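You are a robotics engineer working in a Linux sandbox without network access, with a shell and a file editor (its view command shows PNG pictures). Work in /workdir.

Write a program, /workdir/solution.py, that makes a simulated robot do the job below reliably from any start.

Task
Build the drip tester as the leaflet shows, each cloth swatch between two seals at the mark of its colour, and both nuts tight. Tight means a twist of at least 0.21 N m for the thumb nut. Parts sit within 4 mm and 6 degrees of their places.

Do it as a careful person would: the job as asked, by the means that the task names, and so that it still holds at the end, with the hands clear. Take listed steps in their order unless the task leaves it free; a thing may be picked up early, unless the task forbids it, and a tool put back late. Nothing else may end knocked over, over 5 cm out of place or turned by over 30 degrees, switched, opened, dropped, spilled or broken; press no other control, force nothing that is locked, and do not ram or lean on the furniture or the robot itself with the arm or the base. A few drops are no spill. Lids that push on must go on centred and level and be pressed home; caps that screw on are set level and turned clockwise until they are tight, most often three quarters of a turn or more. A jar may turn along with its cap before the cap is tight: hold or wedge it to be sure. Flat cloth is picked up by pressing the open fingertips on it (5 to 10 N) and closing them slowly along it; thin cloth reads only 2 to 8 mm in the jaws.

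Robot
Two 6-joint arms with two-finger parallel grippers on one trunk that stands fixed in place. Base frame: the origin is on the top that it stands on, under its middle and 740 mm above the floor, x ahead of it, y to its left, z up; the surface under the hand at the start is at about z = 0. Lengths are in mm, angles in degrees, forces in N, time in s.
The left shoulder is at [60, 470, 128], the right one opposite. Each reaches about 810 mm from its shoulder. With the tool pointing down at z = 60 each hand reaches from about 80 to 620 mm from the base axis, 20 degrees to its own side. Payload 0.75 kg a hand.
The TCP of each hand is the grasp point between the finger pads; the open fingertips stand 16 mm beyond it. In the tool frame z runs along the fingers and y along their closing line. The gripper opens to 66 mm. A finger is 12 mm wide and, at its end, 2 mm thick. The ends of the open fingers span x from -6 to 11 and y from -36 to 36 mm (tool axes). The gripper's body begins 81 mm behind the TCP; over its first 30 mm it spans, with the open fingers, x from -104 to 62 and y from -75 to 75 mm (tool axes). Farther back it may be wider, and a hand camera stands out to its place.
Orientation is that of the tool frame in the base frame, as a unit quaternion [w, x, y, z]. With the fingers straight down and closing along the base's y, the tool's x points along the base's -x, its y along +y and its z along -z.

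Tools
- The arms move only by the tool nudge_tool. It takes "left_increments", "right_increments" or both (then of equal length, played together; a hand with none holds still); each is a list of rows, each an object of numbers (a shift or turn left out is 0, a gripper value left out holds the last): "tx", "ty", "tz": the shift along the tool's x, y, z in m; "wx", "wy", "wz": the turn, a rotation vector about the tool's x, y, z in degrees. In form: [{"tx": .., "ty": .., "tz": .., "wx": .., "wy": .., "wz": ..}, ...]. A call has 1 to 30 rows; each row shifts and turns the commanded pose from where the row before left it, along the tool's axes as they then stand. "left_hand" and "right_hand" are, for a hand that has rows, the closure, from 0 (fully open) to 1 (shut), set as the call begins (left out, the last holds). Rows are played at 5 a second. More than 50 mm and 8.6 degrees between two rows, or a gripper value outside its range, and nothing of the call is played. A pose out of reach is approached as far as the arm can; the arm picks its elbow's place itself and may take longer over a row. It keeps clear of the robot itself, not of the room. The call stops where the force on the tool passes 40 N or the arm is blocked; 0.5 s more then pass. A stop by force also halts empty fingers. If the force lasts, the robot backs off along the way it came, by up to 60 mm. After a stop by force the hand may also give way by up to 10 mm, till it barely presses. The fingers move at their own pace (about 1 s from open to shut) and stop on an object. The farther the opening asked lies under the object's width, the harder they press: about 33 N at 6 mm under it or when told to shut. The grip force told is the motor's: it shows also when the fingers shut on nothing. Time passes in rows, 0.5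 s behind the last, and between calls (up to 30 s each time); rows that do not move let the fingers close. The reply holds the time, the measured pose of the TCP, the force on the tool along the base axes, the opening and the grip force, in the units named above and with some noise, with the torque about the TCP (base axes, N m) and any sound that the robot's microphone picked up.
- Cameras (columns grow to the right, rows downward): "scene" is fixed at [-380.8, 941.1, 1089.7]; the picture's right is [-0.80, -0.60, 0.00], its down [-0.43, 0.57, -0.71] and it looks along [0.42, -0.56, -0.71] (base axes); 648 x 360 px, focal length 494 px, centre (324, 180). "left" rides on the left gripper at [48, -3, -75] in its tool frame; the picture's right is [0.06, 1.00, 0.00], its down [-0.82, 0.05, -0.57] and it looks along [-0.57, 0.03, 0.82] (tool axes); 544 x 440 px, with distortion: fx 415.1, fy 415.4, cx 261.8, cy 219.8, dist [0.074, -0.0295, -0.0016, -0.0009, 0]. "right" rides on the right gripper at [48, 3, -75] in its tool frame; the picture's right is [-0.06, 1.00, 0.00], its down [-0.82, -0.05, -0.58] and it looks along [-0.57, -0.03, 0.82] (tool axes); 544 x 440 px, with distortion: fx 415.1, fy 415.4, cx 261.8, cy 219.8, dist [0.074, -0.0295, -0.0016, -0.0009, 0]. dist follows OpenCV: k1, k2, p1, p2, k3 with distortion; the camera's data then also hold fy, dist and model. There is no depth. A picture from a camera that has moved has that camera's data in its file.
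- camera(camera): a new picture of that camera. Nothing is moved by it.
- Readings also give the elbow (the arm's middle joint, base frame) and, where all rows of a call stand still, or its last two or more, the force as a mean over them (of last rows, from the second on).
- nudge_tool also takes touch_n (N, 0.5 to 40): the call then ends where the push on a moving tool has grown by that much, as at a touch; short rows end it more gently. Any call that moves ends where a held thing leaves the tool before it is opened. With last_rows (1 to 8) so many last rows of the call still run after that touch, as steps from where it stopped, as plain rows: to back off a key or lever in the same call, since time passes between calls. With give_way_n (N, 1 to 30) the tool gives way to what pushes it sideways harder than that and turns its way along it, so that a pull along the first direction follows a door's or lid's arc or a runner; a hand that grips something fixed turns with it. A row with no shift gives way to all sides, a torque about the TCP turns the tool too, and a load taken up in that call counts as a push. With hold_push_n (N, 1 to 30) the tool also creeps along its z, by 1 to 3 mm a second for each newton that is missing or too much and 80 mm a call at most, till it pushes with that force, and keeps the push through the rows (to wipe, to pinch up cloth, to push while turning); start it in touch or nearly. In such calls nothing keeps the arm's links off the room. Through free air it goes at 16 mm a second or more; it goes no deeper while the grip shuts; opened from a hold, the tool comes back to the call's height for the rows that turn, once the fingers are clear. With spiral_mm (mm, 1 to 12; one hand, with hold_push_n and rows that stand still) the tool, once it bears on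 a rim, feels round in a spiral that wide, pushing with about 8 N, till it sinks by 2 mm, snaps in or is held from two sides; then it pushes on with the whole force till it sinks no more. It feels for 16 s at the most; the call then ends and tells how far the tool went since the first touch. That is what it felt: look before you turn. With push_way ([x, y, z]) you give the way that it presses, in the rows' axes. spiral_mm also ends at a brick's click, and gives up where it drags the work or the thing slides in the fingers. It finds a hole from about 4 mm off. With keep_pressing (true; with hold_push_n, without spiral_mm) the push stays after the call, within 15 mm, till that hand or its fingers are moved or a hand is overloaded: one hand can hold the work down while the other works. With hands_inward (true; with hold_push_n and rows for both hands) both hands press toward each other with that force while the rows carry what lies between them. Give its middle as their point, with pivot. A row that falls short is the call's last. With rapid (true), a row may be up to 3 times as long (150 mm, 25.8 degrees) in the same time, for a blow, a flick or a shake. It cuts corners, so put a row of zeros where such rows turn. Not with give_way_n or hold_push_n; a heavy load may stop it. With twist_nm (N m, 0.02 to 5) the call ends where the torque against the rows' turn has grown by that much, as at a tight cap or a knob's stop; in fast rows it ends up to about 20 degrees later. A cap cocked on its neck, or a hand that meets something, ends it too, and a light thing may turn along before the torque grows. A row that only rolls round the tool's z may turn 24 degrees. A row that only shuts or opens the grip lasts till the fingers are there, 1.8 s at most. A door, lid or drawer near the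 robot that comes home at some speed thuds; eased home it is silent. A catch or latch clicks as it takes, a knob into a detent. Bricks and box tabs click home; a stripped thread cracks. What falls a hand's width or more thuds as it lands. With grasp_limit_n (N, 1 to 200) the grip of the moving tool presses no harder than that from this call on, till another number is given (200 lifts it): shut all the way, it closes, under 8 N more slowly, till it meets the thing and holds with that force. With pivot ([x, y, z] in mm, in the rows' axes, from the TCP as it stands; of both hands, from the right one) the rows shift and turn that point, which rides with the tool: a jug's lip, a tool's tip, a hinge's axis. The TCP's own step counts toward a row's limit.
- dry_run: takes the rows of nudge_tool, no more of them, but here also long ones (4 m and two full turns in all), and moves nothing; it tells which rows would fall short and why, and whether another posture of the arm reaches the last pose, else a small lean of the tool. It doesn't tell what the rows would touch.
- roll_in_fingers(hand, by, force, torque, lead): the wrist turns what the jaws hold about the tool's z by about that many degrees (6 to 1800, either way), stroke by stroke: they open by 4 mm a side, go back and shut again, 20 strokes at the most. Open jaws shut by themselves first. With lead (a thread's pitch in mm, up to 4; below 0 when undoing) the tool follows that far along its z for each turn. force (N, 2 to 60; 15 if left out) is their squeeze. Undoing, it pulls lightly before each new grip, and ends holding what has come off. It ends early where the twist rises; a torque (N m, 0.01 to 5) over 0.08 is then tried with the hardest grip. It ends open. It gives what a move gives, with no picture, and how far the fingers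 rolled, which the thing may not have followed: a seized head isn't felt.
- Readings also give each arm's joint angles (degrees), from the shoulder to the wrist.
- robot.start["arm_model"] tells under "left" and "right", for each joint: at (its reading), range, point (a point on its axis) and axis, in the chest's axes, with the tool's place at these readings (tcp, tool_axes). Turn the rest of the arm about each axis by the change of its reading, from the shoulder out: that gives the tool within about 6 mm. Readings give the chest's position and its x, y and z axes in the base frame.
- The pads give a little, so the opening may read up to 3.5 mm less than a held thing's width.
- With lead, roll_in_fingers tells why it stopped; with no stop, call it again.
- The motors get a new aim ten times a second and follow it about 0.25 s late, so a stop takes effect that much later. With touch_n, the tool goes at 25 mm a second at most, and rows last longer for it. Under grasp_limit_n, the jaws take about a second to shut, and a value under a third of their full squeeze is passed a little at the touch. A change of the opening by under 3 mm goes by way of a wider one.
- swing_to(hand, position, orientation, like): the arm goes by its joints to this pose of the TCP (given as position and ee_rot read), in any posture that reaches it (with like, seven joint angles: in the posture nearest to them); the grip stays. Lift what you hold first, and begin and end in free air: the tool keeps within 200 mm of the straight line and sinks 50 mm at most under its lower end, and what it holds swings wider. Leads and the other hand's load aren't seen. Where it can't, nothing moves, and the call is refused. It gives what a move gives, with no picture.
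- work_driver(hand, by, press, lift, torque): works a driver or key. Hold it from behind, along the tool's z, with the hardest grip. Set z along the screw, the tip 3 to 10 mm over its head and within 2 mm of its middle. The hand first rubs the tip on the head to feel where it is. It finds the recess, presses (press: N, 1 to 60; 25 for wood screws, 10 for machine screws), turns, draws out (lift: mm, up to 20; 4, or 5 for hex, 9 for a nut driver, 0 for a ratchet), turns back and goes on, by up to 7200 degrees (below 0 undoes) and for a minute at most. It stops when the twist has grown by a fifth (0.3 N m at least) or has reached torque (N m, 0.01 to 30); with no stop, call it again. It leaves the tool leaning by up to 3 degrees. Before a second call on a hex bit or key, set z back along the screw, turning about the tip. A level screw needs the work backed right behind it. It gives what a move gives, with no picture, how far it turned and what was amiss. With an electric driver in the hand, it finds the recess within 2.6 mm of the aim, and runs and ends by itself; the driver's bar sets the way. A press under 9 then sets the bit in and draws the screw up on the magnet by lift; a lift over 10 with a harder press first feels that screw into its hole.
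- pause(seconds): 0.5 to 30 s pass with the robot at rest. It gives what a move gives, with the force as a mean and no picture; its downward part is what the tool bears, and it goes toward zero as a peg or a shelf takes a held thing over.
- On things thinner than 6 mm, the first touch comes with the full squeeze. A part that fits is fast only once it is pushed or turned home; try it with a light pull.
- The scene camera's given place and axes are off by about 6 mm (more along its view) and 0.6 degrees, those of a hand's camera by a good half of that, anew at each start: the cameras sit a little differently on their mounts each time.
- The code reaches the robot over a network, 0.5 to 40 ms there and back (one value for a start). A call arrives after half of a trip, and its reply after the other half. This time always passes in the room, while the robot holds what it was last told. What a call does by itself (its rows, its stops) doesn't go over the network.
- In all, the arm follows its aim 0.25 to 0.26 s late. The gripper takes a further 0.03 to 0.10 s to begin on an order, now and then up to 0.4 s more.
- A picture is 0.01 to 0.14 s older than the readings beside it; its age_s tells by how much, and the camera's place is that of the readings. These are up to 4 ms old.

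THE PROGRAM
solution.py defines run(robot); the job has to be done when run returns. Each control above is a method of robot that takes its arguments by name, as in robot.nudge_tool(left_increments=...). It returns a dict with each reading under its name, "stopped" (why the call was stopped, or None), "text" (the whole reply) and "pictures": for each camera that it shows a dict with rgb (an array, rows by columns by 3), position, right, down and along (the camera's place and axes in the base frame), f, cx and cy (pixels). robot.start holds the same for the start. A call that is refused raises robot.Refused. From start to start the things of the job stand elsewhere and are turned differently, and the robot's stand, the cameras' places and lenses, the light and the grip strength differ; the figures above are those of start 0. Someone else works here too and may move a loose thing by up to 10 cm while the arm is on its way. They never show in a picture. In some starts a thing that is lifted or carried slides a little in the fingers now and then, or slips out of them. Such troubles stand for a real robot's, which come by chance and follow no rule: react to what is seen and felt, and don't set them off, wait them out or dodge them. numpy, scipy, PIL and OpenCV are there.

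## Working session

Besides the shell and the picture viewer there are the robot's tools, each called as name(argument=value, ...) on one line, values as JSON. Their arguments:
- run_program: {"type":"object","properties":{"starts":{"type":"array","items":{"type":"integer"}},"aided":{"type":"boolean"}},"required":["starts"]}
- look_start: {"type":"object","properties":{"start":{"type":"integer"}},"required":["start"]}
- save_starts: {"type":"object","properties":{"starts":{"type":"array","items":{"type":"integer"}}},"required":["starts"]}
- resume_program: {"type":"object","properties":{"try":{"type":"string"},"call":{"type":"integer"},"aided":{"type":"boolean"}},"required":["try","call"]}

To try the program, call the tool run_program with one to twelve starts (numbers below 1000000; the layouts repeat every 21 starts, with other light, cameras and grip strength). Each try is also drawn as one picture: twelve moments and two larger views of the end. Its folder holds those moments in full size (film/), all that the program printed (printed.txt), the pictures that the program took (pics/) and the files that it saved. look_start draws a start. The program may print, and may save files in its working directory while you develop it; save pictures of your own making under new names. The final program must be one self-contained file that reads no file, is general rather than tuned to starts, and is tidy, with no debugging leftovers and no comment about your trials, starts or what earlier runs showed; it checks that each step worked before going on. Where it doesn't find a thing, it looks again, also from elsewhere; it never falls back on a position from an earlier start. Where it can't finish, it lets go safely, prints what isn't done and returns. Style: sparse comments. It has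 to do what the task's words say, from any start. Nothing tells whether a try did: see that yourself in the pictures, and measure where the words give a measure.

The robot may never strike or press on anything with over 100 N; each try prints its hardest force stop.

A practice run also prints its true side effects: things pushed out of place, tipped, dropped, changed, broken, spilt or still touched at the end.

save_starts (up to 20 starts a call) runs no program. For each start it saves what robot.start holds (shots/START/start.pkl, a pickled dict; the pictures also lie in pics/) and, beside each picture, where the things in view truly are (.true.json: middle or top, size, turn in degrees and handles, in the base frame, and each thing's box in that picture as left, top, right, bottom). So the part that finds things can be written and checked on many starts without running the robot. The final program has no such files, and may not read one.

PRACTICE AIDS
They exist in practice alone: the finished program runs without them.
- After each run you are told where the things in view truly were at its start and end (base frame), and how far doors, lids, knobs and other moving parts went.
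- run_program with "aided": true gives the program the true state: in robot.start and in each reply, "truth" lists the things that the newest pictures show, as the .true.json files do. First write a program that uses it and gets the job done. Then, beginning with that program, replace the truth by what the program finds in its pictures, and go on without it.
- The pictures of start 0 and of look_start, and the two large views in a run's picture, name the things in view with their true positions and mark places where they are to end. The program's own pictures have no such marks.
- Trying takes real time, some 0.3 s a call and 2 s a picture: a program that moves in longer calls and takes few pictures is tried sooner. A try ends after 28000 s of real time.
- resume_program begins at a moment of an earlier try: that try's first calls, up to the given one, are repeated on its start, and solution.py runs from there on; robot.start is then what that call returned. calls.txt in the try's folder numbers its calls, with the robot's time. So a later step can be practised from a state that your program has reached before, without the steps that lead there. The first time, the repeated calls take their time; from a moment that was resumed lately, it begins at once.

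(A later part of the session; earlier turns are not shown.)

```bash
cd /workdir; cat src/f_arm.py src/g_plan.py
```

```text
# --------------------------------------------------------------------- arm

class Trouble(Exception):
    """A step did not work."""


class Defeat(Exception):
    """The job can't be finished."""


class Arm(Hand):
    """Moves a hand to true poses in spite of the give and the friction in its joints.

    A joint comes to rest short of its aim by its sag and its play; both are learnt from move to move.
    """

    SAG = np.array([0, 0.17, 0.2, 0, 0, 0])
    PLAY = np.array([0.3, 0.55, 0.5, 0.12, 0.12, 0.25])
    DRIFT = np.array([[0.04, 0.3, 0.35, 0.03, 0.1, 0.03], [0.05, 0.08, 0.08, 0.02, 0.02, 0.03]]).T
    SCATTER = np.array([0.08, 0.09, 0.09, 0.2, 0.2, 0.25])

    def __init__(self, robot, belief, name):
        super().__init__(belief, name)
        self.robot, self.stopped, self.verdicts, self.span = robot, None, {}, 0
        self.lag, self.lag_cov = np.c_[np.zeros(6), self.PLAY], np.zeros((6, 2, 2))
        self.doubt_lag(1.5)
        self.read(robot.start)
        self.forget_aim()

    def read(self, reply):
        w, x, y, z = reply[f"{self.name}_ee_rot"]
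        q = inverse(self.name, frame(reply[f"{self.name}_position"], Rotation.from_quat([x, y, z, w]).as_matrix()))
        told = np.delete(reply[f"{self.name}_joint angles"], 2)
        self.q = q if q is not None and np.abs(q - told).max() < 1 else told
        self.width, self.force = reply[f"{self.name}_grip_width"], np.array(reply[f"{self.name}_force"])
        self.stopped = reply.get("stopped") or ("out of reach" if "out of reach" in reply.get("text", "") else None)

    def aim_for(self, q, way=0):
        return q - self.SAG * gravity(self.name, q) + self.lag[:, 0] + way * self.lag[:, 1]

    def doubt_lag(self, share):
        self.lag_cov += (share * self.DRIFT[..., None])**2 * np.eye(2)

    def learn_lag(self, way, scatter):
        rates = np.c_[np.ones(6), way] * np.abs(way)[:, None]
        shared = np.einsum("jab,jb->ja", self.lag_cov, rates)
        gain = shared / ((shared * rates).sum(1) + scatter**2)[:, None]
        self.lag = self.lag + gain * np.clip(self.aim - self.aim_for(self.q, way), -0.8, 0.8)[:, None]
        self.lag[:, 1] = np.clip(self.lag[:, 1], 0.3 * self.PLAY, 1.8 * self.PLAY)
        self.lag_cov = self.lag_cov - gain[:, :, None] * shared[:, None]

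    def forget_aim(self):
        self.aim, self.aim_known = self.aim_for(self.q), False

    def renew_aim(self):
        """After a stop the robot's own aim is unknown; a swing to where the hand is sets it."""
        aim = self.aim_for(self.q)
        pose = forward(self.name, aim)
        x, y, z, w = Rotation.from_matrix(pose[:3, :3]).as_quat()
        try:
            self.read(self.robot.swing_to(hand=self.name, position=pose[:3, 3].tolist(), orientation=[w, x, y, z],
                                          like=np.insert(aim, 2, 0).tolist()))
        except self.robot.Refused:
            return
        self.aim, self.aim_known = aim, not self.stopped

    def rows(self, steps):
        return {f"{self.name}_increments": [dict(zip(("tx", "ty", "tz", "wx", "wy", "wz"), step.tolist()))
                                            for step in steps * np.repeat([1e-3, 1], 3)]}

    def steps_through(self, aims):
        poses = [forward(self.name, q) for q in [self.aim, *aims]]
        return np.array([step_between(a, b) for a, b in zip(poses, poses[1:])])

    def allowed(self, pose):
        """Whether the robot lets the hand come this close to its own body."""
        inward = min((SHOULDER[self.name] - pose[:3, 3]) * [1, 1, 0], -pose[:3, 3] * [1, 1, 0], key=norm)
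        if norm(inward) > 225:
            return True
        key = (*(pose[:3, 3] / 6).round(), *(pose[:3, :3].ravel() * 12).round())
        if key not in self.verdicts:
            low = self.joints_for(shifted(pose, 4 * inward / norm(inward) - 2 * UP))
            if low is None:
                return False
            aims = [*np.linspace(self.aim, low - [0, 10, 0, 0, 0, 0], 5)[1:], self.aim_for(low)]
            self.verdicts[key] = self.robot.dry_run(**self.rows(self.steps_through(aims)))["text"]
        return "other arm" in self.verdicts[key] or not any(f"(row {row}" in self.verdicts[key] for row in (4, 5))

    def send(self, steps, **options):
        for first in range(0, len(steps), 30):
            try:
                self.read(self.robot.nudge_tool(**self.rows(steps[first:first + 30]), **options))
            except self.robot.Refused as refusal:
                self.stopped = str(refusal)
            if self.stopped:
                return self.forget_aim()

    def steer(self, aims, **options):
        steps, self.aim = self.steps_through(aims), aims[-1]
        self.send(steps, **options)
        if np.abs(self.aim - self.q).max() > 6:
            self.forget_aim()
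        if self.held and not self.grips(self.span):
            raise Trouble(f"the {self.held.kind.name} slipped out of the fingers")
        if self.stopped:
            raise Trouble(f"the {self.name} arm was stopped: {self.stopped}")

    def follow(self, path, stride=45.0, touching=False, **options):
        """Goes through these joint readings, and eases into the last."""

        def between(start, end):
            poses = [forward(self.name, q) for q in np.linspace(start, end, 5)]
            steps = np.array([step_between(a, b) for a, b in zip(poses, poses[1:])])
            count = 4 * max(norm(steps[:, :3], axis=1).max() / stride, norm(steps[:, 3:], axis=1).max() / 7.8)
            return list(np.linspace(start, end, int(count) + 2)[1:])

        aims, at, way, before = [self.aim], self.q, np.zeros(6), self.q
        for goal in path:
            moving = np.abs(goal - at) > 0.04
            way = np.where(moving, np.sign(goal - at), way)
            start, end = (np.where(moving, self.aim_for(q, way), aims[-1]) for q in (at, goal))
            if len(aims) == 1 and np.abs(start - self.aim)[:3].max() > 0.3:
                aims += between(self.aim, start)
            aims += between(aims[-1], end)
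            at = goal
        if norm(aims[-1] - aims[-2]) > 1.5:
            aims[-1:] = [aims[-2] + share * (aims[-1] - aims[-2]) for share in (0.6, 0.9, 1)]
        self.steer(aims[1:], **options)
        self.doubt_lag(0.1 + min(norm(at - before) / 40, 1))
        if self.aim_known and not touching:
            self.learn_lag(way, self.SCATTER * (1 + stride / 30 + 2 * ~moving))

    def straight(self, pose, stride=12.0, touching=False, **options):
        start = self.pose
        count = int(norm(pose[:3, 3] - start[:3, 3]) / 30) + 1
        path = [self.joints_for(stepped(start, k / count * step_between(start, pose))) for k in range(1, count + 1)]
        if any(goal is None for goal in path):
            raise Trouble("out of reach")
        self.follow(path, stride, touching, **options)

    def roll(self, to, rate, width, **options):
        """Sets the jaws, then turns the last joint; tells whether the twist ended the turn."""
        by = SIDE[self.name] * (to - self.aim[5])
        count = int(abs(by) / rate) + 1
        self.aim = np.r_[self.aim[:5], to]
        self.send(np.outer([0] * 3 + [by / count] * count, np.eye(6)[5]), **self.closure(width), **options)
        if self.stopped and "torque" not in self.stopped:
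            raise Trouble(f"the {self.name} arm was stopped: {self.stopped}")
        return bool(self.stopped)

    def relax(self):
        """Stops pressing on whatever the hand touches."""
        self.steer([self.aim_for(self.q)])

    def miss(self, pose, point):
        """How far a point of the tool must still shift, and the tool turn, in base axes."""
        now = self.pose
        return np.r_[apply(pose, point) - apply(now, point), rotvec(pose[:3, :3] @ now[:3, :3].T)]

    def settle(self, pose, point, tolerances, tries=3):
        for _ in range(tries):
            if norm(self.miss(pose, point) / tolerances) < 1:
                break
            self.straight(pose, stride=5)

    def closure(self, width):
        return {f"{self.name}_hand": float(np.clip(1 - width / (OPEN + 0.6), 0, 1) * (width < OPEN))}

    def jaws(self, width):
        self.send(np.zeros((1, 6)), **self.closure(width))
        self.doubt_lag(0.5)

    def grips(self, width):
        return -min(5, 0.45 * width) < self.width - width < 2.5

    @property
    def load(self):
        """The kind of the held thing and its pose in the tool frame, or None."""
        return self.held and (self.held.kind, inv(self.pose) @ self.held.pose)

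    def picture(self):
        return View(self.robot.camera(camera=self.name)["pictures"][self.name], self)

# ---------------------------------------------------------------- planning

def box(x, y, z):
    return np.array(list(itertools.product(x, y, z)), float)


FINGER_CORNERS = np.vstack([box((-4, 10), (0, 3), [16]), box((-16, 21), (0, 20), [-25]), box((-24, 30), (0, 24), (-55, -78))])
BODY_CORNERS = [box((-28, 30), (-76, 76), (-125, -78)), box((20, 66), (-14, 14), (-94, -68)),
                box((-106, -28), (-24, 24), (-148, -100)), box((-36, 36), (-36, 36), (-235, -125))]
FINGER_PLANES, BODY_PLANES = hull(FINGER_CORNERS), [hull(corners) for corners in BODY_CORNERS]
PAD = np.array([2.0, 0, 10])
HOVER, LIFT = 30.0, 25.0


def opening_for(width):
    return min(width + 12, OPEN)


def grasp(kind, hold, tilt, poses):
    """A thing's pose in the tool frame when it is held at this tilt, with the fingertips clear of what it rests on."""
    relative = frame(PAD * [kind is not NUT, 1, 1]) @ inv(hold @ tool_pose((0, 0, 0), 0, tilt))
    for pose in poses:
        up = rot_y(-np.copysign(tipping(pose), tilt)) @ UP
        gap = (apply(inv(relative), [[-6, 0, 16], [10, 0, 16]]) @ up).min() - (kind.shape.points @ up).min()
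        relative = relative @ frame(min(0, gap - 1.2) * up)
    return relative


def grasps(kind, start, seat):
    """Ways to hold a thing from its pose `start` to a seat: a penalty, its pose in the tool frame, the width held."""
    if seat.support and seat.support.kind is not BLOCK:
        yield from ((rank, grasp(kind, kind.holds[0][0], tilt, [start]), kind.width) for rank, tilt in enumerate(kind.tilts))
        return
    ends = [start, seat.pose]
    leans = {tilt: max(abs(abs(tilt) - tipping(pose)) for pose in ends) for tilt in range(-175, 180, 5)}
    tilts = sorted((abs(lean - 8) / 12 + (tilt < 0), tilt) for tilt, lean in leans.items()
                   if lean < 62 and (tilt % 10 == 0 or min(leans.values()) > 30))
    for rank, (hold, width) in enumerate(kind.holds):
        if tipping(hold) < 45:
            yield from ((penalty + (5 + rank / 2) * bool(rank), grasp(kind, hold, tilt, ends), width) for penalty, tilt in tilts)
        else:
            yield 6, grasp(kind, hold, 0, []), width


def backed(pose, by):
    return pose @ frame(-by * UP)


def overlap(kind, relative):
    """How far the tool must back off for the fingertips to be clear of the thing."""
    between = kind.round | (np.abs(kind.shape.points[:, 0] - apply(inv(relative), PAD)[0]) < 30)
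    return 16 - apply(relative, kind.shape.points[between])[:, 2].min()


def shadow_gap(kind, pose, points):
    """The least gap between a thing and these points, as seen from above."""
    sides = ConvexHull(apply(pose, kind.shape.points)[:, :2]).equations
    points = points[norm(points[:, :2] - pose[:2, 3], axis=1) < 260]
    return (sides[:, :2] @ points[:, :2].T + sides[:, 2:]).max(0).min(initial=200)


class Room:
    """Points on everything that a hand has to keep clear of."""

    def __init__(self, world, without=()):
        things = [thing for thing in world.things if thing not in without and not isinstance(thing.parent, Hand)]
        clouds = {thing: apply(thing.pose, thing.kind.shape.cloud) for thing in things}
        self.cloud = np.vstack([*clouds.values(), *(apply(pose, shape.cloud) for shape, pose in FIXTURES)])
        self.loose = np.vstack([np.zeros((0, 3)), *(clouds[t] for t in things if t.kind.width and not t.parent and not t.lost)])
        self.failed, self.turns = world.failed, {}

    def bad_record(self, pose):
        """How often a step has failed with the hand in much this pose."""
        return sum(norm(step_between(pose, other) / np.repeat([25, 14], 3)) < 1 for other in self.failed)

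    def clearance(self, arm, pose, q, width, load=None):
        """The least gap to the fingers, the rest of the arm or a load, given as (kind, pose in the tool frame)."""
        tips = apply(pose, np.vstack([FINGER_CORNERS + [0, width / 2, 0], FINGER_CORNERS * [1, -1, 1] - [0, width / 2, 0]]))
        lowest = tips[:, 2].min()
        local = (self.cloud - pose[:3, 3]) @ pose[:3, :3]
        near = norm(local + 90 * UP, axis=1) < 260
        gaps = [lowest + 30 * (lowest > 0), apply(pose, np.vstack(BODY_CORNERS))[:, 2].min() - 7]
        if near.any():
            gaps += [outside(planes, local[near]).min() - 5 for planes in BODY_PLANES]
            beside = local[near & (self.cloud[:, 2] > lowest - 0.6 - 30 * (load is not None))]
            if len(beside):
                gaps.append(outside(FINGER_PLANES, np.c_[beside[:, 0], np.abs(beside[:, 1]) - width / 2, beside[:, 2]]).min())
            if load:
                gaps += [outside(load[0].planes, apply(inv(load[1]), local[near])).min(),
                         apply(pose @ load[1], load[0].shape.points)[:, 2].min()]
        elbow, wrist = chain(arm.name, q)[2][2:4]
        high = self.cloud[(self.cloud[:, 2] > 100) & (norm(self.cloud[:, :2] - SHOULDER[arm.name][:2], axis=1) > 110)]
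        shares = np.clip((high - elbow) @ (wrist - elbow) / FOREARM**2, 0, 1)
        return min(*gaps, norm(high - elbow - np.outer(shares, wrist - elbow), axis=1).min() - 45)

    def admits(self, arm, pose, gap, width):
        q = arm.joints_for(pose)
        return strain(q) is not None and self.clearance(arm, pose, q, width, arm.load) > gap

    def covers(self, kind, pose):
        """Whether something loose lies on, or reaches over, a thing at this pose."""
        above = self.loose[:, 2] > apply(pose, kind.shape.points)[:, 2].max() + 2
        return shadow_gap(kind, pose, self.loose[above]) < (1 if kind.height < 10 else -4)

    def way_out(self, arm):
        """The poses by which a hand takes up what it grips: straight up or, from under something, first aside."""

        def gap(poses):
            joints = [arm.joints_for(pose) for pose in poses]
            return min(-99 if q is None else self.clearance(arm, pose, q, arm.width, arm.load) for pose, q in zip(poses, joints))

        def lifts(aside):
            return [shifted(arm.pose, share * aside + rise * UP) for share, rise in ((0.5, 3), (1, 6), (1, LIFT), (1, 50))]

        ways = [lifts(rot_z(angle) @ [45, 0, 0]) for angle in range(0, 360, 30)]
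        plain = lifts(np.zeros(3))[2:]
        aside = max(ways, key=lambda way: gap(way) + gap(way[1:]) / 10) if gap(plain) < -2 else None
        return aside[1:3] if aside and gap(aside[1:]) > 0 else plain[:1]

    def gap_around(self, kind, pose, above=-1.0):
        return shadow_gap(kind, pose, self.cloud[self.cloud[:, 2] > above])


def strain(q):
    """How awkward a posture is; None if it can't be had with room to spare."""
    if q is None or q[2] < 32 or np.any(q < JOINT_MIN + 8) or np.any(q > JOINT_MAX - 6) or q[4] < 12:
        return None
    return max(0, 55 - q[2]) / 15 + (q[3] / 60)**2 + (q[5] / 130)**2 + max(0, 30 - q[4]) / 15


def best_turn(arm, room, kind, relative, pose, rise, width):
    """The cheapest way (cost, turn about the thing's axis) for the hand to hold a thing at `pose`.

    The hand has to back off from there, and to lift the thing by `rise`.
    """
    key = (arm, rise, width, *relative.round(2).ravel(), *pose.round(2).ravel())
    if key in room.turns:
        return room.turns[key]
    ways, away = [], overlap(kind, relative) + HOVER
    for turn in np.arange(0, 360, 15 if kind.round else 180) + heading(pose[2]) * kind.round * (tipping(pose) > 5):
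        tool = pose @ frame(rotation=rot_z(turn)) @ inv(relative)
        if abs(tool[2, 1]) > (0.3 if tipping(pose) > 60 else 0.65) or tool[2, 2] > 0.05:
            continue
        poses = [tool, shifted(tool, rise * UP), backed(tool, away), shifted(tool, rise / 2 * UP), backed(tool, away / 2)]
        joints = [arm.joints_for(p) for p in poses[:3]]
        strains = [strain(q) for q in joints]
        if None not in strains:
            cost = max(strains) + 10 * abs(tool[2, 1]) + 1.5 * room.bad_record(tool)
            ways.append((cost, turn, poses, joints + joints[:2]))
    best = (np.inf, None)
    for cost, turn, poses, joints in sorted(ways, key=lambda way: way[0]):
        if cost >= best[0]:
            break
        gap = np.inf
        for p, q in zip(poses, joints):
            gap = min(gap, room.clearance(arm, p, q, width))
            if gap < 0.8:
                break
        else:
            cost += max(0, 12 / (gap + 1) - 1)
            if cost < best[0] and arm.allowed(poses[0]) and arm.allowed(poses[2]):
                best = (cost, turn)
    room.turns[key] = best
    return best


def seat_turn(arm, room, seat):
    return best_turn(arm, room, *arm.load, seat.pose, seat.depth + LIFT, arm.span + 5)


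def fouls_gripper(kind, relative, width):
    points = apply(relative, kind.shape.cloud)
    return (min(outside(planes, points).min() for planes in BODY_PLANES) < 5
            or outside(FINGER_PLANES, np.c_[points[:, 0], np.abs(points[:, 1]) - width / 2, points[:, 2]]).min() < -1.5)


Transfer = collections.namedtuple("Transfer", "cost arm relative turn width", defaults=(np.inf, None, None, None, None))


def cheapest(ways):
    return min(ways, key=lambda way: way[0])


def best_transfer(arms, room, kind, start, seat):
    """The cheapest way to take a thing from the pose `start` to a seat in one go."""
    best = Transfer()
    for penalty, relative, width in () if room.covers(kind, start) else grasps(kind, start, seat):
        for arm in arms if penalty < best.cost and not fouls_gripper(kind, relative, width) else ():
            cost, turn = best_turn(arm, room, kind, relative, start, LIFT, opening_for(width))
            if cost + penalty < best.cost:
                cost += penalty + best_turn(arm, room, kind, relative, seat.pose, seat.depth + LIFT, width + 5)[0]
                best = cheapest([best, Transfer(cost, arm, relative, turn, width)])
    return best


def pushes(arms, world, thing):
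    """Strokes (cost, arm, first pose, shift) by which the shut fingers would push a thing toward more room."""
    kind, room, whole = thing.kind, Room(world, [thing]), Room(world)
    points = apply(thing.pose, kind.shape.cloud)
    for angle, far in itertools.product(range(0, 360, 20), (45, 80)):
        way, across = rot_z(angle).T[:2]
        stages = [shifted(thing.pose, share * far * way) for share in (0, 0.25, 0.5, 0.75, 1)]
        gaps = [room.gap_around(kind, pose, above=points[:, 2].min() + 4) for pose in stages]
        if min(gaps) < min(gaps[0], 3) - 4 or not world.on_table(points + far * way, 15):
            continue
        gain = np.clip(room.gap_around(kind, stages[-1]), -20, 30) + min(gaps[-1], 30)
        sideways = (points - thing.centre) @ across
        for aside, arm, turn, tilt in itertools.product((0, -0.6, 0.6), arms, (0, -45, 45, -90, 90), (0, 25)):
            lane = points[np.abs(sideways - aside * sideways.max()) < 9]
            if not len(lane):
                continue
            tips = np.r_[lane[np.argmin(lane @ way), :2], lane[:, 2].min() + 4]
            touch = backed(tool_pose(tips, heading(tips - SHOULDER[arm.name]) + turn, tilt), 16)
            q = arm.joints_for(touch)
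            starts = (shifted(touch, -back * way) for back in (8, 14, 20, 28) if strain(q) is not None)
            start = next((pose for pose in starts if whole.clearance(arm, pose, q, 0) > 2.5), None)
            if start is not None:
                shift = touch[:3, 3] - start[:3, 3] + far * way
                poses = [shifted(start, by) for by in (0 * UP, 30 * UP, 70 * UP, shift / 3, shift * 2 / 3, shift, shift + 40 * UP)]
                if all(room.admits(arm, pose, 1.5, 0) for pose in poses):
                    yield strain(q) + 4 * abs(aside) + tilt / 25 - gain / 5 + 2 * room.bad_record(start), arm, start, shift


def route(arm, room, goal):
    """Joint readings that lead to `goal` over everything: up, across and down."""
    load, ends = arm.load, (arm.q, goal)
    far = norm(arm.pose_at(goal)[:2, 3] - arm.pose[:2, 3]) > 90
    hang = arm.pose[2, 3] - apply(arm.held.pose, load[0].shape.points)[:, 2].min() if load else 16

    def gap(q):
        return room.clearance(arm, arm.pose_at(q), q, arm.width, load)

    def slack(a, b, margin, floor):
        """0 or more where the way from a to b keeps the margin, -1 where it nearly touches; gives up at `floor`."""
        least = np.inf
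        for q in np.linspace(a, b, int(np.abs(b - a) @ [9, 9, 7, 3, 3, 2] / 25) + 2):
            least = min(least, (gap(q) - margin) / max(margin - 3, 6))
            if least <= floor:
                break
        return least

    margins = [min(22, gap(q) - 3) for q in ends]

    @functools.cache
    def raised(end, height, pull, swing):
        """A posture above one of the ends, and the slack of the way between the two."""
        pose = arm.pose_at(ends[end])
        outward = (pose[:3, 3] - SHOULDER[arm.name]) * [1, 1, 0]
        shares = np.linspace(min(pull, 1 - 230 / norm(outward)), 0.6, 12)
        found = (arm.joints_for(shifted(pose, max(0, height - pose[2, 3]) * UP - share * outward)) for share in shares)
        q = next((q for q in found if strain(q) is not None), ends[end]) + swing * np.eye(6)[0]
        return q, slack(ends[end], q, margins[end], -1)

    detours = list(itertools.product((0, 0.2, 0.4), (0, -10, 10)))
    ways = sorted(itertools.product(150 * far + hang + np.arange(0, 250, 50), detours, detours),
                  key=lambda way: way[0] + sum(500 * pull + 20 * abs(swing) for pull, swing in way[1:]))
    best, path = -1, None
    for height, first, last in ways:
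        (up, leaving), (over, arriving) = raised(0, height, *first), raised(1, height, *last)
        if min(leaving, arriving) > best:
            least = min(leaving, arriving, slack(up, over, 22 if far else max(*margins, 8), best))
            if least > best:
                best, path = least + 0.1, [up, over, goal]
            if best >= 0:
                break
    if path is None:
        raise Trouble("no free way")
    return path
```

```bash
cd /workdir; sed -n 1,300p src/h_job.py
```

```text
# --------------------------------------------------------------------- job

SURVEY = [(400, 82), (400, 58), (400, 34), (400, 10), (400, -14), (150, -20), (150, 25), (150, 70)]
STROKE, TWIST, THREAD = 163.0, 0.26, 8.0
PATIENCE = 20


class Seat:
    """Where a thing belongs on its support, or on the table. It is guided over the last `depth` mm."""

    def __init__(self, kind, under, place, depth=0.0, play=2.0):
        self.kind, self.under, self.place, self.depth, self.play = kind, under, place, depth, play
        self.thing, self.done, self.guides = None, False, ()

    @property
    def support(self):
        return self.under.thing if isinstance(self.under, Seat) else self.under

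    @property
    def pose(self):
        pose = self.support.pose @ self.place if self.support else self.place
        if self.guides:
            a, b = (apply(inv(pose) @ seat.thing.pose, seat.kind.height * UP) * [1, 1, 0] for seat in self.guides)
            pose = pose @ frame((a + b) / 2, rot_z(heading(b - a)))
        return pose

    def holds(self, thing):
        relative = inv(self.pose) @ thing.pose
        return (norm(relative[:2, 3]) < 3.5 and tipping(relative) < 7
                and -5 < relative[2, 3] < 4 + THREAD * (self.kind is NUT))

    def take(self, thing):
        """From now on the thing is believed to sit here; a nut has yet to be screwed down."""
        lying = tipping(self.place) > 1
        turn = 0.3 * (lying or not self.kind.round)
        if not self.support:
            anchor = frame(self.place[:3, 3] * [1, 1, 0])
            thing.put(None, anchor, inv(anchor) @ self.place, [2, 2, 0, 0, 0, 6 * turn])
        elif self.kind is NUT:
            thing.put(self.support, shifted(self.place, THREAD * UP), frame(), [0.4, 0.4, 3, 0.3, 0.3, 0])
        else:
            thing.put(self.support, self.place, frame(), np.array([0.7, 0.7, 0.3, 0.5, 0.5, turn]) * self.play)
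        self.thing, self.done, thing.askew, thing.views = thing, self.kind is not NUT, False, []


def quarter_turns(pose):
    return round(tipping(pose) / 90)


def seats_at(kind, point, quarters):
    """Seats on the table for a thing that stands, lies on its side, or stands on its head."""
    yaws = [heading(shoulder - point) + flip for shoulder in SHOULDER.values() for flip in (0, 180)] if quarters == 1 else [0]
    return [Seat(kind, None, frame(point * [1, 1, 0], rot_z(yaw)) @ kind.resting(90 * quarters)) for yaw in yaws]


def seats_on(under, kinds, x, z, entry, play):
    return [Seat(kind, under, frame([end * x, 0, z]), entry - z, play) for kind, end in zip(kinds, ENDS)]


def leaflet_steps(base):
    lower = seats_on(base, [LOWER], 0, FLOOR + 50, ROD_TOP, 1.7)
    upper = seats_on(base, [UPPER], 0, FLOOR + 84.5, ROD_TOP, 1.6)
    tubes = seats_on(upper[0], [TUBE] * 2, STATION, 10, 28, 1.3)
    yoke = seats_on(upper[0], [YOKE], 0, 120, 130, 1.0)
    yoke[0].guides = tubes
    return [seats_on(base, [SLEEVE] * 2, ROD, FLOOR, ROD_TOP, 1.3),
            seats_on(base, [CUP] * 2, STATION, FLOOR + 1, FLOOR + 5, 2.0),
            lower,
            seats_on(lower[0], [SEAL] * 2, STATION, 10, 29.7, 0.7),
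            seats_on(lower[0], [BLUE_HOOP, ORANGE_HOOP], STATION, 18, 29.7, 0.7),
            seats_on(lower[0], [SEAL] * 2, STATION, 26, 29.7, 0.7),
            upper,
            seats_on(base, [NUT] * 2, ROD, FLOOR + 95, ROD_TOP, 1.0),
            tubes,
            yoke,
            seats_on(yoke[0], [FUNNEL] * 2, STATION, 1.5, 17, 2.0)]


class Job:
    def __init__(self, robot):
        self.world, self.steps = World(), None
        self.arms = [Arm(robot, self.world.belief, name) for name in SIDE]
        self.working, self.view, self.slipped = None, None, None
        self.shunted, self.baffled = collections.Counter(), False

    # Moving and looking

    def rest_pose(self, arm, radius=300, inward=0, tilt=0):
        azimuth = SIDE[arm.name] * inward
        return tool_pose(SHOULDER[arm.name] * [1, 1, 0] + rot_z(azimuth) @ [radius, 0, 260], azimuth, tilt)

    def look(self, arm):
        self.view = arm.picture()
        self.world.see(self.view)

    def travel(self, arm, pose, opening=OPEN):
        if self.working not in (arm, None):
            self.park()
        self.working = arm
        goal = arm.joints_for(pose)
        if goal is None:
            raise Trouble("out of reach")
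        if not arm.aim_known:
            arm.renew_aim()
        arm.follow(route(arm, Room(self.world), goal), **({} if arm.held else arm.closure(opening)))

    def park(self):
        if self.working:
            self.travel(self.working, self.rest_pose(self.working))
        self.working = None
        for arm in self.arms:
            arm.verdicts = {key: text for key, text in arm.verdicts.items() if "other arm" not in text}

    def survey(self):
        views = []
        for arm in self.arms:
            arm.renew_aim()
            arm.follow([inverse(arm.name, self.rest_pose(arm))])
        for arm in self.arms:
            taken = []
            for radius, inward in SURVEY:
                arm.follow([inverse(arm.name, self.rest_pose(arm, radius, inward, -13))])
                taken.append(arm.picture())
            arm.follow([inverse(arm.name, self.rest_pose(arm))])
            self.world.calibrate(arm, taken)
            views += taken
        postures = [arm.q for arm in self.arms]
        self.world.survey(views)
        for arm, q in zip(self.arms, postures):
            arm.q = q

    def examine(self, point, tried):
        """Looks down on a point, from a pose unlike those already tried."""
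        ways = []
        for arm, tilt, turn, height in itertools.product(self.arms, (0, -20, 20, 40), (0, -40, 40, -80, 80), (220, 290)):
            rotation = tool_pose(point, heading(point - SHOULDER[arm.name]) + turn, tilt)[:3, :3]
            sight = rotation @ [-0.42, 0, 0.9]
            pose = frame(point + sight * (height - 0.5 * point[2]) / sight[2], rotation)
            cost = strain(arm.joints_for(pose))
            if cost is not None and all(norm(pose[:3, 3] - other[:3, 3]) > 60 for other in tried):
                cost += abs(tilt) / 20 + abs(turn) / 40 + height / 100 + (arm is not self.working) + 4 * bool(arm.held)
                ways.append((cost + 5 * self.world.hiding(apply(pose, MOUNT[arm.name][:3, 3]), point), arm, pose))
        room = Room(self.world)
        for _, arm, pose in sorted(ways, key=lambda way: way[0]):
            if room.admits(arm, pose, 30, arm.width) and arm.allowed(pose):
                tried.append(pose)
                try:
                    self.travel(arm, pose)
                except Trouble:
                    return self.recover()
                return self.look(arm)

    def search(self, kinds, rounds):
        """Looks round where things of these kinds were last seen, then so many times all over the table."""
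        gone = [thing for kind in kinds for thing in self.world.all_of(kind) if thing.lost]
        places = [thing.pose[:3, 3] * [1, 1, 0] for thing in gone]
        points = [place + rot_z(turn) @ [far, 0, 0] for far, turn in
                  [(0, 0), (90, 0), (90, 120), (90, 240), (0, 0), (140, 60), (140, 180), (140, 300)] for place in places]
        grid = [np.array([x, y, 0.0]) for x in (60, 250, 440, 620) for y in range(-600, 601, 200)]
        points += sorted(grid, key=lambda point: min([norm(point - place) for place in places] or [point[1]])) * rounds
        tried = []
        for point in [*points, None]:
            for thing in self.world.things:
                for _ in range(3):
                    if thing.kind in kinds and thing.doubtful:
                        self.examine(thing.centre, tried)
            if point is None or not set(kinds) & set(self.world.missing()):
                break
            for thing in gone:
                thing.askew = thing.askew or thing.lost and len(tried) > 3 and thing.kind.width > 0
            self.examine(point, tried)

    def peek(self, arm, hover, thing, tried):
        """Looks past what the hand holds at the thing under it."""
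        room, ways = Room(self.world), []
        for back, aside in itertools.product((0, 60, 120), (-70, 0, 70)):
            pose = shifted(hover, rot_z(heading(hover[:3, 0])) @ [back, aside, 5])
            if (back, aside) not in tried and room.admits(arm, pose, 15, arm.width) and arm.allowed(pose):
                insight = self.world.insight(self.view, arm.joints_for(pose), thing)
                ways.append((np.hypot(back, aside) / 10 - min(insight, 40), back, aside, pose))
        if ways:
            _, back, aside, pose = cheapest(ways)
            tried.append((back, aside))
            self.travel(arm, pose)
            self.look(arm)

    # Handling

    def pick(self, thing, transfer):
        arm, kind, thing.views = transfer.arm, thing.kind, []
        clear = overlap(kind, transfer.relative)

        def target(back):
            return backed(thing.pose @ frame(rotation=rot_z(transfer.turn)) @ inv(transfer.relative), back)

        planned = target(0)
        self.world.failed.append(planned)
        for move, back in ((lambda pose: self.travel(arm, pose, opening_for(transfer.width)), HOVER), (arm.straight, 8)):
            move(target(clear + back))
            self.look(arm)
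            if thing.lost or norm(step_between(planned, target(0)) / np.repeat([18, 12], 3)) > 1:
                raise Trouble(f"the {kind.name} is not where it was")
        arm.straight(target(clear + 2), stride=5)
        arm.settle(target(clear + 2), PAD, [1.8, 1.8, 4, 2, 2, 2])
        arm.straight(target(0), stride=8)
        arm.settle(target(0), PAD, [2, 2, 1.5, 2, 2, 2], tries=2)
        if norm(arm.miss(target(0), PAD)[:3]) > 6:
            raise Trouble(f"the fingers don't get to the {kind.name}")
        relative = inv(arm.pose) @ thing.pose
        arm.jaws(0)
        if not arm.grips(transfer.width):
            if not thing.parent:
                thing.set_loose(lost=True)
            raise Trouble(f"the fingers missed the {kind.name}")
        self.world.failed.pop()
        relative[1, 3] -= apply(relative @ inv(transfer.relative), PAD)[1]
        thing.put(arm, frame(PAD), frame(-PAD) @ relative, np.multiply([1, 0.3, 1, 1, 2, 1], 1 + thing.askew))
        arm.held, arm.span = thing, transfer.width
        for pose in Room(self.world).way_out(arm):
            arm.straight(pose)

    def place(self, arm, seat):
        thing, kind, support = arm.held, arm.held.kind, seat.support
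        turn = seat_turn(arm, Room(self.world), seat)[1]
        if turn is None:
            raise Trouble(f"no way to set the {kind.name} down")
        start, offset, peeks = seat.pose, np.zeros(3), [(0, 0)]

        def target(rise):
            return shifted(seat.pose @ frame(rotation=rot_z(turn)), rise * UP + offset) @ inv(thing.pose) @ arm.pose

        def check():
            if support and (support.root.lost or norm(seat.pose[:3, 3] - start[:3, 3]) > 20):
                raise Trouble(f"the {support.root.kind.name} is not where it was")

        self.travel(arm, target(seat.depth + LIFT))
        self.look(arm)
        check()
        hidden = support and ((support.root.agreement or 0) < 0.7 or self.world.insight(self.view, arm.q, support.root) < 6)
        across = 1.1 if support else 3
        tolerances = [across, across, 4, 1.5, 1.5, 8 if kind.round else across / (kind.high[0] * DEG)]
        entered = max(seat.depth - 8, -3)
        for attempt in range(7):
            if support and (attempt in (2, 5) or hidden and not attempt):
                arm.straight(target(seat.depth + LIFT))
                self.peek(arm, target(seat.depth + LIFT), support.root, peeks)
                check()
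                self.travel(arm, target(seat.depth + LIFT))
            arm.straight(target(seat.depth + 11))
            self.look(arm)
            check()
            offset = rot_z(90 * attempt) @ [max(seat.play, 1.3) * (attempt > 2), 0, 0]
            arm.straight(target(seat.depth + 4), stride=5)
            arm.settle(target(seat.depth + 4), arm.load[1][:3, 3], tolerances)
            log("  homed", arm.miss(target(seat.depth + 4), arm.load[1][:3, 3]).round(2))
            arm.straight(target(entered), stride=4, touching=True)
            log("  rise", apply(inv(seat.pose), thing.pose[:3, 3]), entered)
            if thing.pose[2, 3] - seat.pose[2, 3] < (max(entered + 5, 2.3) if support else 6):
                break
        else:
            self.world.failed.append(target(0))
            arm.straight(target(seat.depth + LIFT))
            raise Trouble(f"the {kind.name} does not go in")
        offset = np.zeros(3)
        if entered > -3 and kind is not NUT:
            arm.straight(target(-3), stride=10, touching=True)
            log("  deep", apply(inv(seat.pose), thing.pose[:3, 3]))
        self.release(arm, seat)

    def release(self, arm, seat):
        thing, clear = arm.held, overlap(*arm.load)
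        arm.relax()
        arm.jaws(arm.span + 6)
        arm.held = None
        seat.take(thing)
        if seat.support and thing.kind is NUT:
            return self.screw_down(arm, seat)
        arm.straight(backed(arm.pose, clear + HOVER))
        self.look(arm)

    def confirm(self, seat):
        """Checks by sight that a thing sits in its seat; if it doesn't, the seat is open again."""
        thing, tried = seat.thing, []
        for looks_left in (2, 1, 0):
            gone = thing.agreement is not None and thing.agreement < 0.3
            if not gone and seat.holds(thing):
                return
            if looks_left:
                self.examine(seat.pose[:3, 3], tried)
        thing.set_loose(lost=gone)
        seat.thing, seat.done = None, False
        raise Trouble(f"the {seat.kind.name} does not sit in its place")

    def screw_down(self, arm, seat):
        """Runs a nut down its rod in long strokes, then turns it slowly till it is tight."""
        opening, ahead = opening_for(NUT.width), SIDE[arm.name]

        def over(tips, yaw=None, x=0.0):
            yaw = heading(-arm.pose[:3, 0]) if yaw is None else yaw
```

```bash
cd /workdir; sed -n 300,600p src/h_job.py; cat dev/harness.py; cat dev/wrapper.py
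```

```text
            yaw = heading(-arm.pose[:3, 0]) if yaw is None else yaw
            return tool_pose(apply(seat.pose, (16 + tips) * UP), yaw) @ frame([-x, 0, 0])

        def come_down(yaw, x):
            arm.jaws(opening)
            arm.straight(shifted(arm.pose, 20 * UP))
            self.travel(arm, over(28, yaw, x), opening)
            self.look(arm)
            for tips, stride in ((17, 12), (4.5, 5)):
                arm.straight(over(tips, yaw, x), stride)
                arm.settle(over(tips, yaw, x), PAD, [1.5, 1.5, 1.5 + tips / 8, 1.5, 1.5, 9])

        outward = heading(seat.pose[:3, 3] - SHOULDER[arm.name])
        arm.jaws(opening)
        for _ in range(14):
            arm.roll(-ahead * STROKE, 23.5, opening)
            arm.settle(over(5.5), PAD, [1.8, 1.8, 2.5, 1.5, 1.5, 9])
            seated = arm.roll(ahead * STROKE, 23.5, 0, twist_nm=0.15)
            log("  stroke", seated, arm.q[5], arm.width, apply(inv(arm.pose), seat.pose[:3, 3]))
            if seated:
                break
            if not arm.grips(NUT.width):
                come_down(outward, 0)
        seat.thing.put(seat.support, seat.place, frame(), [0.4, 0.4, 2, 0.3, 0.3, 0])
        for twist in np.linspace(TWIST, 0.22, 4):
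            come_down(outward + 30, 2.5)
            tight = arm.roll(arm.aim[5] + ahead * 60, 3, 0, twist_nm=twist, pivot=[2.5, 0, 0]) and arm.grips(NUT.width)
            log("  tight", tight, twist, arm.q[5], arm.width, apply(inv(arm.pose), seat.pose[:3, 3]))
            if tight:
                break
        arm.jaws(opening)
        arm.straight(shifted(arm.pose, 35 * UP))
        self.look(arm)
        if not tight:
            raise Trouble("the nut is not tight")
        seat.done = True

    def push(self, thing):
        """Pushes a thing that can't be gripped out of its corner; tells whether there was a way to."""
        for _, arm, start, shift in sorted(pushes(self.arms, self.world, thing), key=lambda way: way[0]):
            if arm.allowed(start) and arm.allowed(shifted(start, shift)):
                break
        else:
            return False
        self.world.failed.append(start)
        planned = thing.centre
        self.travel(arm, shifted(start, 70 * UP))
        self.look(arm)
        if thing.lost or norm(thing.centre - planned) > 12:
            return True
        start = shifted(start, thing.centre - planned)
        arm.jaws(0)
        arm.straight(shifted(start, 30 * UP))
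        arm.settle(shifted(start, 30 * UP), PAD, [2, 2, 2, 2, 2, 2])
        arm.straight(start, stride=6)
        thing.anchor = shifted(thing.anchor, shift)
        thing.set_loose(lost=True)
        self.slipped = thing
        arm.straight(shifted(start, shift), stride=6, touching=True)
        arm.straight(shifted(arm.pose, 40 * UP - 10 * shift / norm(shift)))
        return True

    def recover(self):
        """Finds out whether the hand still holds its thing, and gets it clear."""
        arm = self.working
        if arm is None:
            return
        if arm.held and not arm.grips(arm.span):
            arm.held.set_loose(lost=True)
            self.slipped, arm.held = arm.held, None
        if not arm.held:
            arm.jaws(arm.width + 10)
        if Room(self.world).clearance(arm, arm.pose, arm.q, arm.width, arm.load) < 15:
            for pose in [backed(arm.pose, 45)] * (not arm.held) + [shifted(arm.pose, 30 * UP), backed(arm.pose, 20)]:
                with contextlib.suppress(Trouble):
                    return arm.straight(pose)

    # Choosing

    def loose(self, kind):
        return [thing for thing in self.world.all_of(kind)
                if not thing.root.lost and thing.parent in (None, *self.world.all_of(BLOCK))]

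    def spots(self, thing, room, badness, count=5):
        """Free places to set a thing down, the best first."""
        kind, base = thing.kind, self.world.all_of(BASE)[0]
        turned = rot_z(0 if kind.round else heading(base.pose[:3, 0]))
        ranked = []
        for point in sorted((np.array([x, y, 0.0]) for x in range(60, 620, 20) for y in range(-600, 601, 20)), key=badness):
            place = frame(point, turned)
            gap = room.gap_around(kind, place) if self.world.on_table(apply(place, kind.shape.cloud), 30) else 0
            if gap > 12:
                ranked.append((badness(point) + 3 * max(0, 45 - gap), place))
            if len(ranked) == 20 * count:
                break
        places = []
        for _, place in sorted(ranked, key=lambda pair: pair[0]):
            if len(places) < count and all(norm(place[:3, 3] - other[:3, 3]) > 35 for other in places):
                places.append(place)
        holes = [seat for block in self.loose(BLOCK) for seat in seats_on(block, [FUNNEL] * 2, STATION, 10.5, 26, 2.0)
                 if kind is FUNNEL and thing.parent is not block and room.gap_around(kind, seat.pose, above=30) > 5]
        tipped = [seat for quarters in range(1, quarter_turns(thing.pose) * kind.round + 1) for place in places[:4]
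                  for seat in seats_at(kind, place[:3, 3], quarters) if room.gap_around(kind, seat.pose) > 12]
        return holes + [Seat(kind, None, place) for place in places] + tipped

    def spots_near(self, thing, room, count=5):
        here = thing.pose[:3, 3]
        return self.spots(thing, room, lambda p: abs(norm(p - here) - 130) / 3
                          + abs(min(norm(p - shoulder) for shoulder in SHOULDER.values()) - 400) / 2, count)

    def ways_to(self, thing, seat, room):
        """Moves (cost, thing, transfer, seat) that take a thing to its seat or to a place on the way."""
        kind, tipped = thing.kind, tipping(thing.pose) > 30
        way = functools.partial(best_transfer, self.arms, room, kind)
        transfer = way(thing.pose, seat)
        yield transfer.cost, thing, transfer, seat
        spots = self.spots(thing, room, lambda p: max(norm(p - s) for s in SHOULDER.values()) + max(0, 170 - norm(p)))
        spots += self.spots_near(thing, room) if tipped else []
        for quarters in range(3):
            least = np.inf
            for spot in spots:
                transfer = way(thing.pose, spot) if quarter_turns(spot.pose) == quarters else Transfer()
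                if transfer.arm and quarters:
                    onward = 3 + 2 * quarters + min(way(spot.pose, after).cost
                                                    for after in seats_at(kind, spot.pose[:3, 3], quarters - 1)) / 3
                elif transfer.arm:
                    onward = min(way(spot.pose, seat).cost, 5 if tipped else np.inf) + 3 * (kind is FUNNEL and not spot.support)
                else:
                    continue
                least = min(least, transfer.cost + onward)
                yield 4 + transfer.cost / 2 + onward, thing, transfer, spot
            if least < 16:
                break

    def choose_top(self, thing, seat):
        """Either end of a lying thing with like ends will do for its top; takes the handier one."""
        offsets, costs = [thing.offset, thing.offset @ frame(thing.kind.height * UP, rot_y(180))], []
        for thing.offset in offsets:
            costs.append(cheapest(self.ways_to(thing, seat, Room(self.world, [thing])))[0])
        thing.offset = offsets[np.argmin(costs)]

    def next_move(self, seats):
        """The thing to take, how, and where to: its seat, a place on the way, or out of another's way."""
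        base = self.world.all_of(BASE)[0]
        options = [(thing, seat) for seat in seats for thing in self.loose(seat.kind)]
        options = [(thing, seat) for thing, seat in options if shadow_gap(BASE, base.pose, thing.pose[None, :3, 3]) < 10] or options
        for thing, seat in dict(options).items():
            if thing.kind in REVERSIBLE and tipping(thing.pose) > 60:
                self.choose_top(thing, seat)
        ways = [self.ways_to(thing, seat, Room(self.world, [thing])) for thing, seat in options]
        best = cheapest([next(way) for way in ways])
        if best[0] > 9:
            best = cheapest([best, *itertools.chain(*ways)])
        if best[0] < 16:
            return best[1:]
        hindrances = []
        for (thing, seat), kind in itertools.product(options, KINDS):
            for other in self.loose(kind) if kind.width else ():
                gap = min(shadow_gap(thing.kind, pose, apply(other.pose, kind.shape.cloud)) for pose in (thing.pose, seat.pose))
                if other is not thing and gap < 30 + kind.height / 2 and self.shunted[other] < 2:
                    cost = cheapest(self.ways_to(thing, seat, Room(self.world, [thing, other])))[0]
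                    hindrances.append((min(cost, 40) + gap / 20, other))
        for cost, other in sorted(hindrances, key=lambda pair: pair[0]):
            room = Room(self.world, [other])
            for spot in self.spots_near(other, room) if cost + 5 < best[0] else ():
                transfer = best_transfer(self.arms, room, other.kind, other.pose, spot)
                if transfer.arm:
                    self.shunted[other] += 1
                    return other, transfer, spot
        if best[0] < np.inf:
            return best[1:]
        self.dislodge([other for cost, other in hindrances if cost < 16] + list(dict(options)))
        raise Trouble(f"the {seats[0].kind.name} can't be got at")

    def dislodge(self, things):
        """Takes a better look at things that can't be got at or, if that was done last time, pushes one."""
        self.baffled = not self.baffled
        if self.baffled or not any(self.push(thing) for thing in things):
            tried = []
            for thing in 2 * things:
                self.examine(thing.centre, tried)

    def put_down(self, arm, seats):
        """Takes what a hand holds to one of the seats, or else to a free place."""
        room = Room(self.world)
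        own = [seat for seat in seats if seat.kind is arm.held.kind and not seat.thing]
        cost, seat = cheapest([(np.inf, None)] + [(seat_turn(arm, room, seat)[0], seat) for seat in own])
        if cost == np.inf:
            spots = self.spots_near(arm.held, room, 25)
            cost, seat = cheapest([(seat_turn(arm, room, spot)[0] + k / 4, spot) for k, spot in enumerate(spots)])
        self.place(arm, seat)

    def find(self, kind):
        self.search([kind], rounds=0 if self.loose(kind) else 2)
        if not self.loose(kind):
            raise Defeat(f"no {kind.name} is to be found")

    def review(self, step):
        """After a fall, finds what has fallen and checks that it has upset nothing."""
        kind, self.slipped = self.slipped.kind, None
        self.search([kind], rounds=0)
        below = [] if any(seat.thing for seat in step) else self.steps[self.steps.index(step) - 1]
        for seat in below + step:
            if seat.done and seat.kind is not NUT:
                self.examine(seat.pose[:3, 3], [])
                self.confirm(seat)

    def advance(self, step, afresh):
        """Makes one move toward filling the seats of a step."""
        self.find(BASE)
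        seats = self.world.seats = [seat for seat in step if not seat.done]
        if self.slipped:
            return self.review(step)
        for arm in self.arms:
            if arm.held:
                return self.put_down(arm, [] if afresh else seats)
        for seat in seats:
            if seat.thing:
                return self.screw_down(min(self.arms, key=lambda arm: norm(seat.pose[:3, 3] - SHOULDER[arm.name])), seat)
        for kind in dict.fromkeys(seat.kind for seat in seats):
            self.find(kind)
        for seat in seats:
            for thing in filter(seat.holds, self.loose(seat.kind)):
                return seat.take(thing)
        thing, transfer, seat = self.next_move(seats)
        self.pick(thing, transfer)
        self.place(transfer.arm, seat)

    def build(self):
        if not self.steps:
            self.survey()
            self.search([kind for kind in KINDS if kind is not BLOCK], rounds=1)
            self.find(BASE)
            self.steps = leaflet_steps(self.loose(BASE)[0])
        moves, troubles = collections.Counter(), collections.defaultdict(list)
        while undone := [number for number, step in enumerate(self.steps) if not all(seat.done for seat in step)]:
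            number, step = undone[0], self.steps[undone[0]]
            moves[number] += 1
            if moves[number] > PATIENCE:
                raise Defeat("; ".join(dict.fromkeys(troubles[number])) or "too many moves")
            try:
                self.advance(step, afresh=len(troubles[number]) % 2 == 0)
                for seat in step:
                    if seat.done and seat.kind is not NUT:
                        self.confirm(seat)
            except Trouble as trouble:
                troubles[number].append(str(trouble))
                self.recover()

    def withdraw(self):
        """Sets down whatever is held, and takes the hands out of the way."""
        for _ in range(4):
            try:
                for arm in self.arms:
                    if arm.held:
                        self.put_down(arm, [])
                return self.park()
            except Trouble:
                self.recover()
        for arm in self.arms:
            if arm.held:
                lowest = apply(arm.held.pose, arm.held.kind.shape.points)[:, 2].min()
                with contextlib.suppress(Trouble):
                    arm.straight(shifted(arm.pose, -lowest * UP), stride=4, touching=True, touch_n=6)
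                arm.jaws(OPEN)
                arm.held = None
                self.recover()


def run(robot):
    job = Job(robot)
    try:
        job.build()
    except (Defeat, Trouble) as reason:
        undone = [seat.kind.name for step in job.steps or () for seat in step if not seat.done]
        print(f"Not finished: {reason}. Still to be built in: {', '.join(undone) or 'all parts'}.")
    job.withdraw()
"""dev wrapper: logging, overlays, checkpoints. config in /workdir/dev/cfg.json"""
import json,os,io,traceback,functools,random
import lib
from lib import *
from rec import Rec
KN={k.name:k for k in KINDS}
import zlib
def thaw(d,z):
    v=object.__new__(View); v.__dict__.update(d); im,v.suits=pickle.loads(zlib.decompress(z)); v.image=im.astype(np.float32); return v
class P(pickle.Pickler):
    def persistent_id(s,o):
        if isinstance(o,Kind): return o.name
        if isinstance(o,Rec): return 'robot'
    def reducer_override(s,o):
        if isinstance(o,View) and isinstance(o.arm,types.SimpleNamespace):
            return (thaw,(dict(o.__dict__,image=None,suits=None),zlib.compress(pickle.dumps((o.image.astype(np.float16),o.suits)),1)))
        if isinstance(o,View):
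            d=dict(o.__dict__,image=None,suits=None); return (object.__new__,(View,),d)
        return NotImplemented
class U(pickle.Unpickler):
    robot=None
    def persistent_load(s,i): return s.robot if i=='robot' else KN[i]
def restore(f,robot=None):
    u=U(open(f,'rb')); u.robot=robot; return u.load()
def run(robot):
    cfg=json.load(open('/workdir/dev/cfg.json')); cv2.setNumThreads(1)
    if cfg.get('groups'):
        import fcntl
        with open('/workdir/tmp/counter','a+') as f:
            fcntl.flock(f,fcntl.LOCK_EX); f.seek(0); k=len(f.read()); f.write('x')
        cfg.update(cfg['groups'][k%len(cfg['groups'])]); print('group',k%len(cfg['groups']),end=' ')
    R=Rec(robot); out=open('trace.txt','w'); t0=time.time(); os.makedirs('ov',exist_ok=True); os.makedirs('ck',exist_ok=True)
    R.deadline=t0+cfg.get('limit',2400)
    if cfg.get('resume'):
        job=restore(cfg['resume'],R); R.n=job._n
        for a in job.arms: a.read(robot.start) if a.name+'_position' in robot.start else 0
    else: job=Job(R)
    def log(*a): print('%4d'%(R.n-1),*a,file=out,flush=True)
    lib.log=log
    def wrap_(cls,name,after=None,before=None):
        f=getattr(cls,name)
        @functools.wraps(f)
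        def g(s,*a,**k):
            if before: before(s,*a,**k)
            r=f(s,*a,**k)
            if after: after(r,s,*a,**k)
            return r
        setattr(cls,name,g)
    def ck(s,*a):
        s._n=R.n; P(open('ck/%04d.pkl'%(R.n-1),'wb')).dump(s)
    def nm(r,s,seats):
        t,tr,seat=r; log('MOVE t=%.0f real=%.0f'%(R.clock,time.time()-t0),t.kind.name,t.pose[:3,3].round(),'tip %.0f'%tipping(t.pose),tr.arm.name,'cost %.1f tilt %.0f turn %d'%(tr.cost,angle_between(tr.relative[:3,2],-UP),tr.turn),'w%.0f'%tr.width*(tr.width!=t.kind.width),'->',seat.support.kind.name if seat.support else 'table',seat.place[:3,3])
        if cfg.get('stop') and seat.support and t.kind.name==cfg['stop']: raise SystemExit
    wrap_(Job,'next_move',nm); wrap_(Job,'advance',None,lambda s,*a,**k:ck(s))
    def seen(r,w,v,*a):
        if not w.surveyed: return
        h=v.arm.held
        log('  look',' '.join('%s:%.2f%s'%(t.kind.name[:4],t.agreement,'?'*t.lost) for t in w.things if t.agreement is not None and (t.parent or t.agreement<.6 or t.kind is BASE or norm(t.pose[:3,3]-v.arm.pose[:3,3])<110)),('held '+str(w.belief.x[h.slot])) if h else '','B',*[b.pose[:2,3].round(1) for b in w.all_of(BASE)])
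        cv2.imwrite('ov/%04d.jpg'%(R.n-1),overlay(w,v),[cv2.IMWRITE_JPEG_QUALITY,88])
    def pre(w,v,*a):
        if w.surveyed and (cfg.get('keep') or w.missing()): P(open('ck/see%04d.pkl'%(R.n-1),'wb')).dump((w,v.arm))
    wrap_(World,'see',seen,pre)
    def ad(r,w,v,kind,*a):
        if r and w.surveyed: log('  FOUND',kind.name,[(t.pose[:3,3].round(),'tip %.0f'%tipping(t.pose),'%.2f'%t.agreement,len(t.views)) for t in w.all_of(kind) if t.agreement is not None and not t.parent and (t.views or kind.count==1)])
    wrap_(World,'adopt',ad)
    def fol(r,a,path,*x,**k):
        if job.steps is None: return
        g=a.pose_at(path[-1]); log('  %s to'%a.name[0],g[:3,3].round(1),'miss',a.miss(g,PAD).round(1),'F',a.force.round())
    wrap_(Arm,'follow',fol)
    wrap_(Arm,'jaws',lambda r,a,w,**k:log('  jaws',w,'->',a.width,a.stopped or ''))
    for n in ('pick','place','release','park','recover','examine','screw_down','put_down','peek','review','push'):
        wrap_(Job,n,None,lambda s,*a,n=n,**k:log(' '+n))
    wrap_(Job,'release',lambda r,s,arm,seat,*a:log('  SEATED',seat.thing and step_between(seat.pose,seat.thing.pose).round(1),seat.thing and seat.thing.agreement))
    ti=Trouble.__init__
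    nt=[0]; nd=[0]
    def tinit(s,*a):
        log('TROUBLE',*a); Exception.__init__(s,*a); nt[0]+=1
        if nt[0]>cfg.get('troubles',10)+nd[0]: raise SystemExit
    Trouble.__init__=tinit
    # practice drops: open the jaws during a carry
    drops=cfg.get('drops',{}); rng=random.Random(str(robot.start.get('left_position'))+str(cfg.get('seed',0))); armed=[0]; had=collections.Counter()
    def picked(r,s,thing,tr):
        n=thing.kind.name; armed[0]=had[n]<cfg.get('each',1) and rng.random()<drops.get(n,drops.get('all',0))
    wrap_(Job,'pick',picked)
    send=Arm.send
    def send2(a,steps,**o):
        if not(armed[0] and a.held and len(steps)>6): return send(a,steps,**o)
        armed[0]=0; nd[0]+=1; had[a.held.kind.name]+=1; k=rng.randint(1,min(len(steps)-2,15)); send(a,steps[:k])
        if a.stopped: return
        send(a,steps[k:k+5],**a.closure(a.span+7)); a.jaws(0); log('DROP',a.held.kind.name,k,len(steps),a.held.pose[:3,3].round()); a.forget_aim(); a.stopped='dropped'
    Arm.send=send2
    try:
        if cfg.get('exec'): exec(open(cfg['exec']).read(),dict(globals(),job=job,robot=R,log=log,t0=t0))
        else:
            try: job.build()
            except (Defeat,Trouble) as e: log('DEFEAT',e); print('defeat',str(e)[:100])
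            job.withdraw()
    except SystemExit: log('exit')
    except Exception:
        log('CRASH',traceback.format_exc()); print(traceback.format_exc()[-300:])
    ck(job); log('END t=%.0f real=%.0f'%(R.clock,time.time()-t0)); print('real %.0f'%(time.time()-t0),'troubles',nt[0],'drops',nd[0],'open',[x.kind.name for st in job.steps or [] for x in st if not x.done][:2])
import sys; sys.path.insert(0,'/workdir/dev')
from harness import run
```

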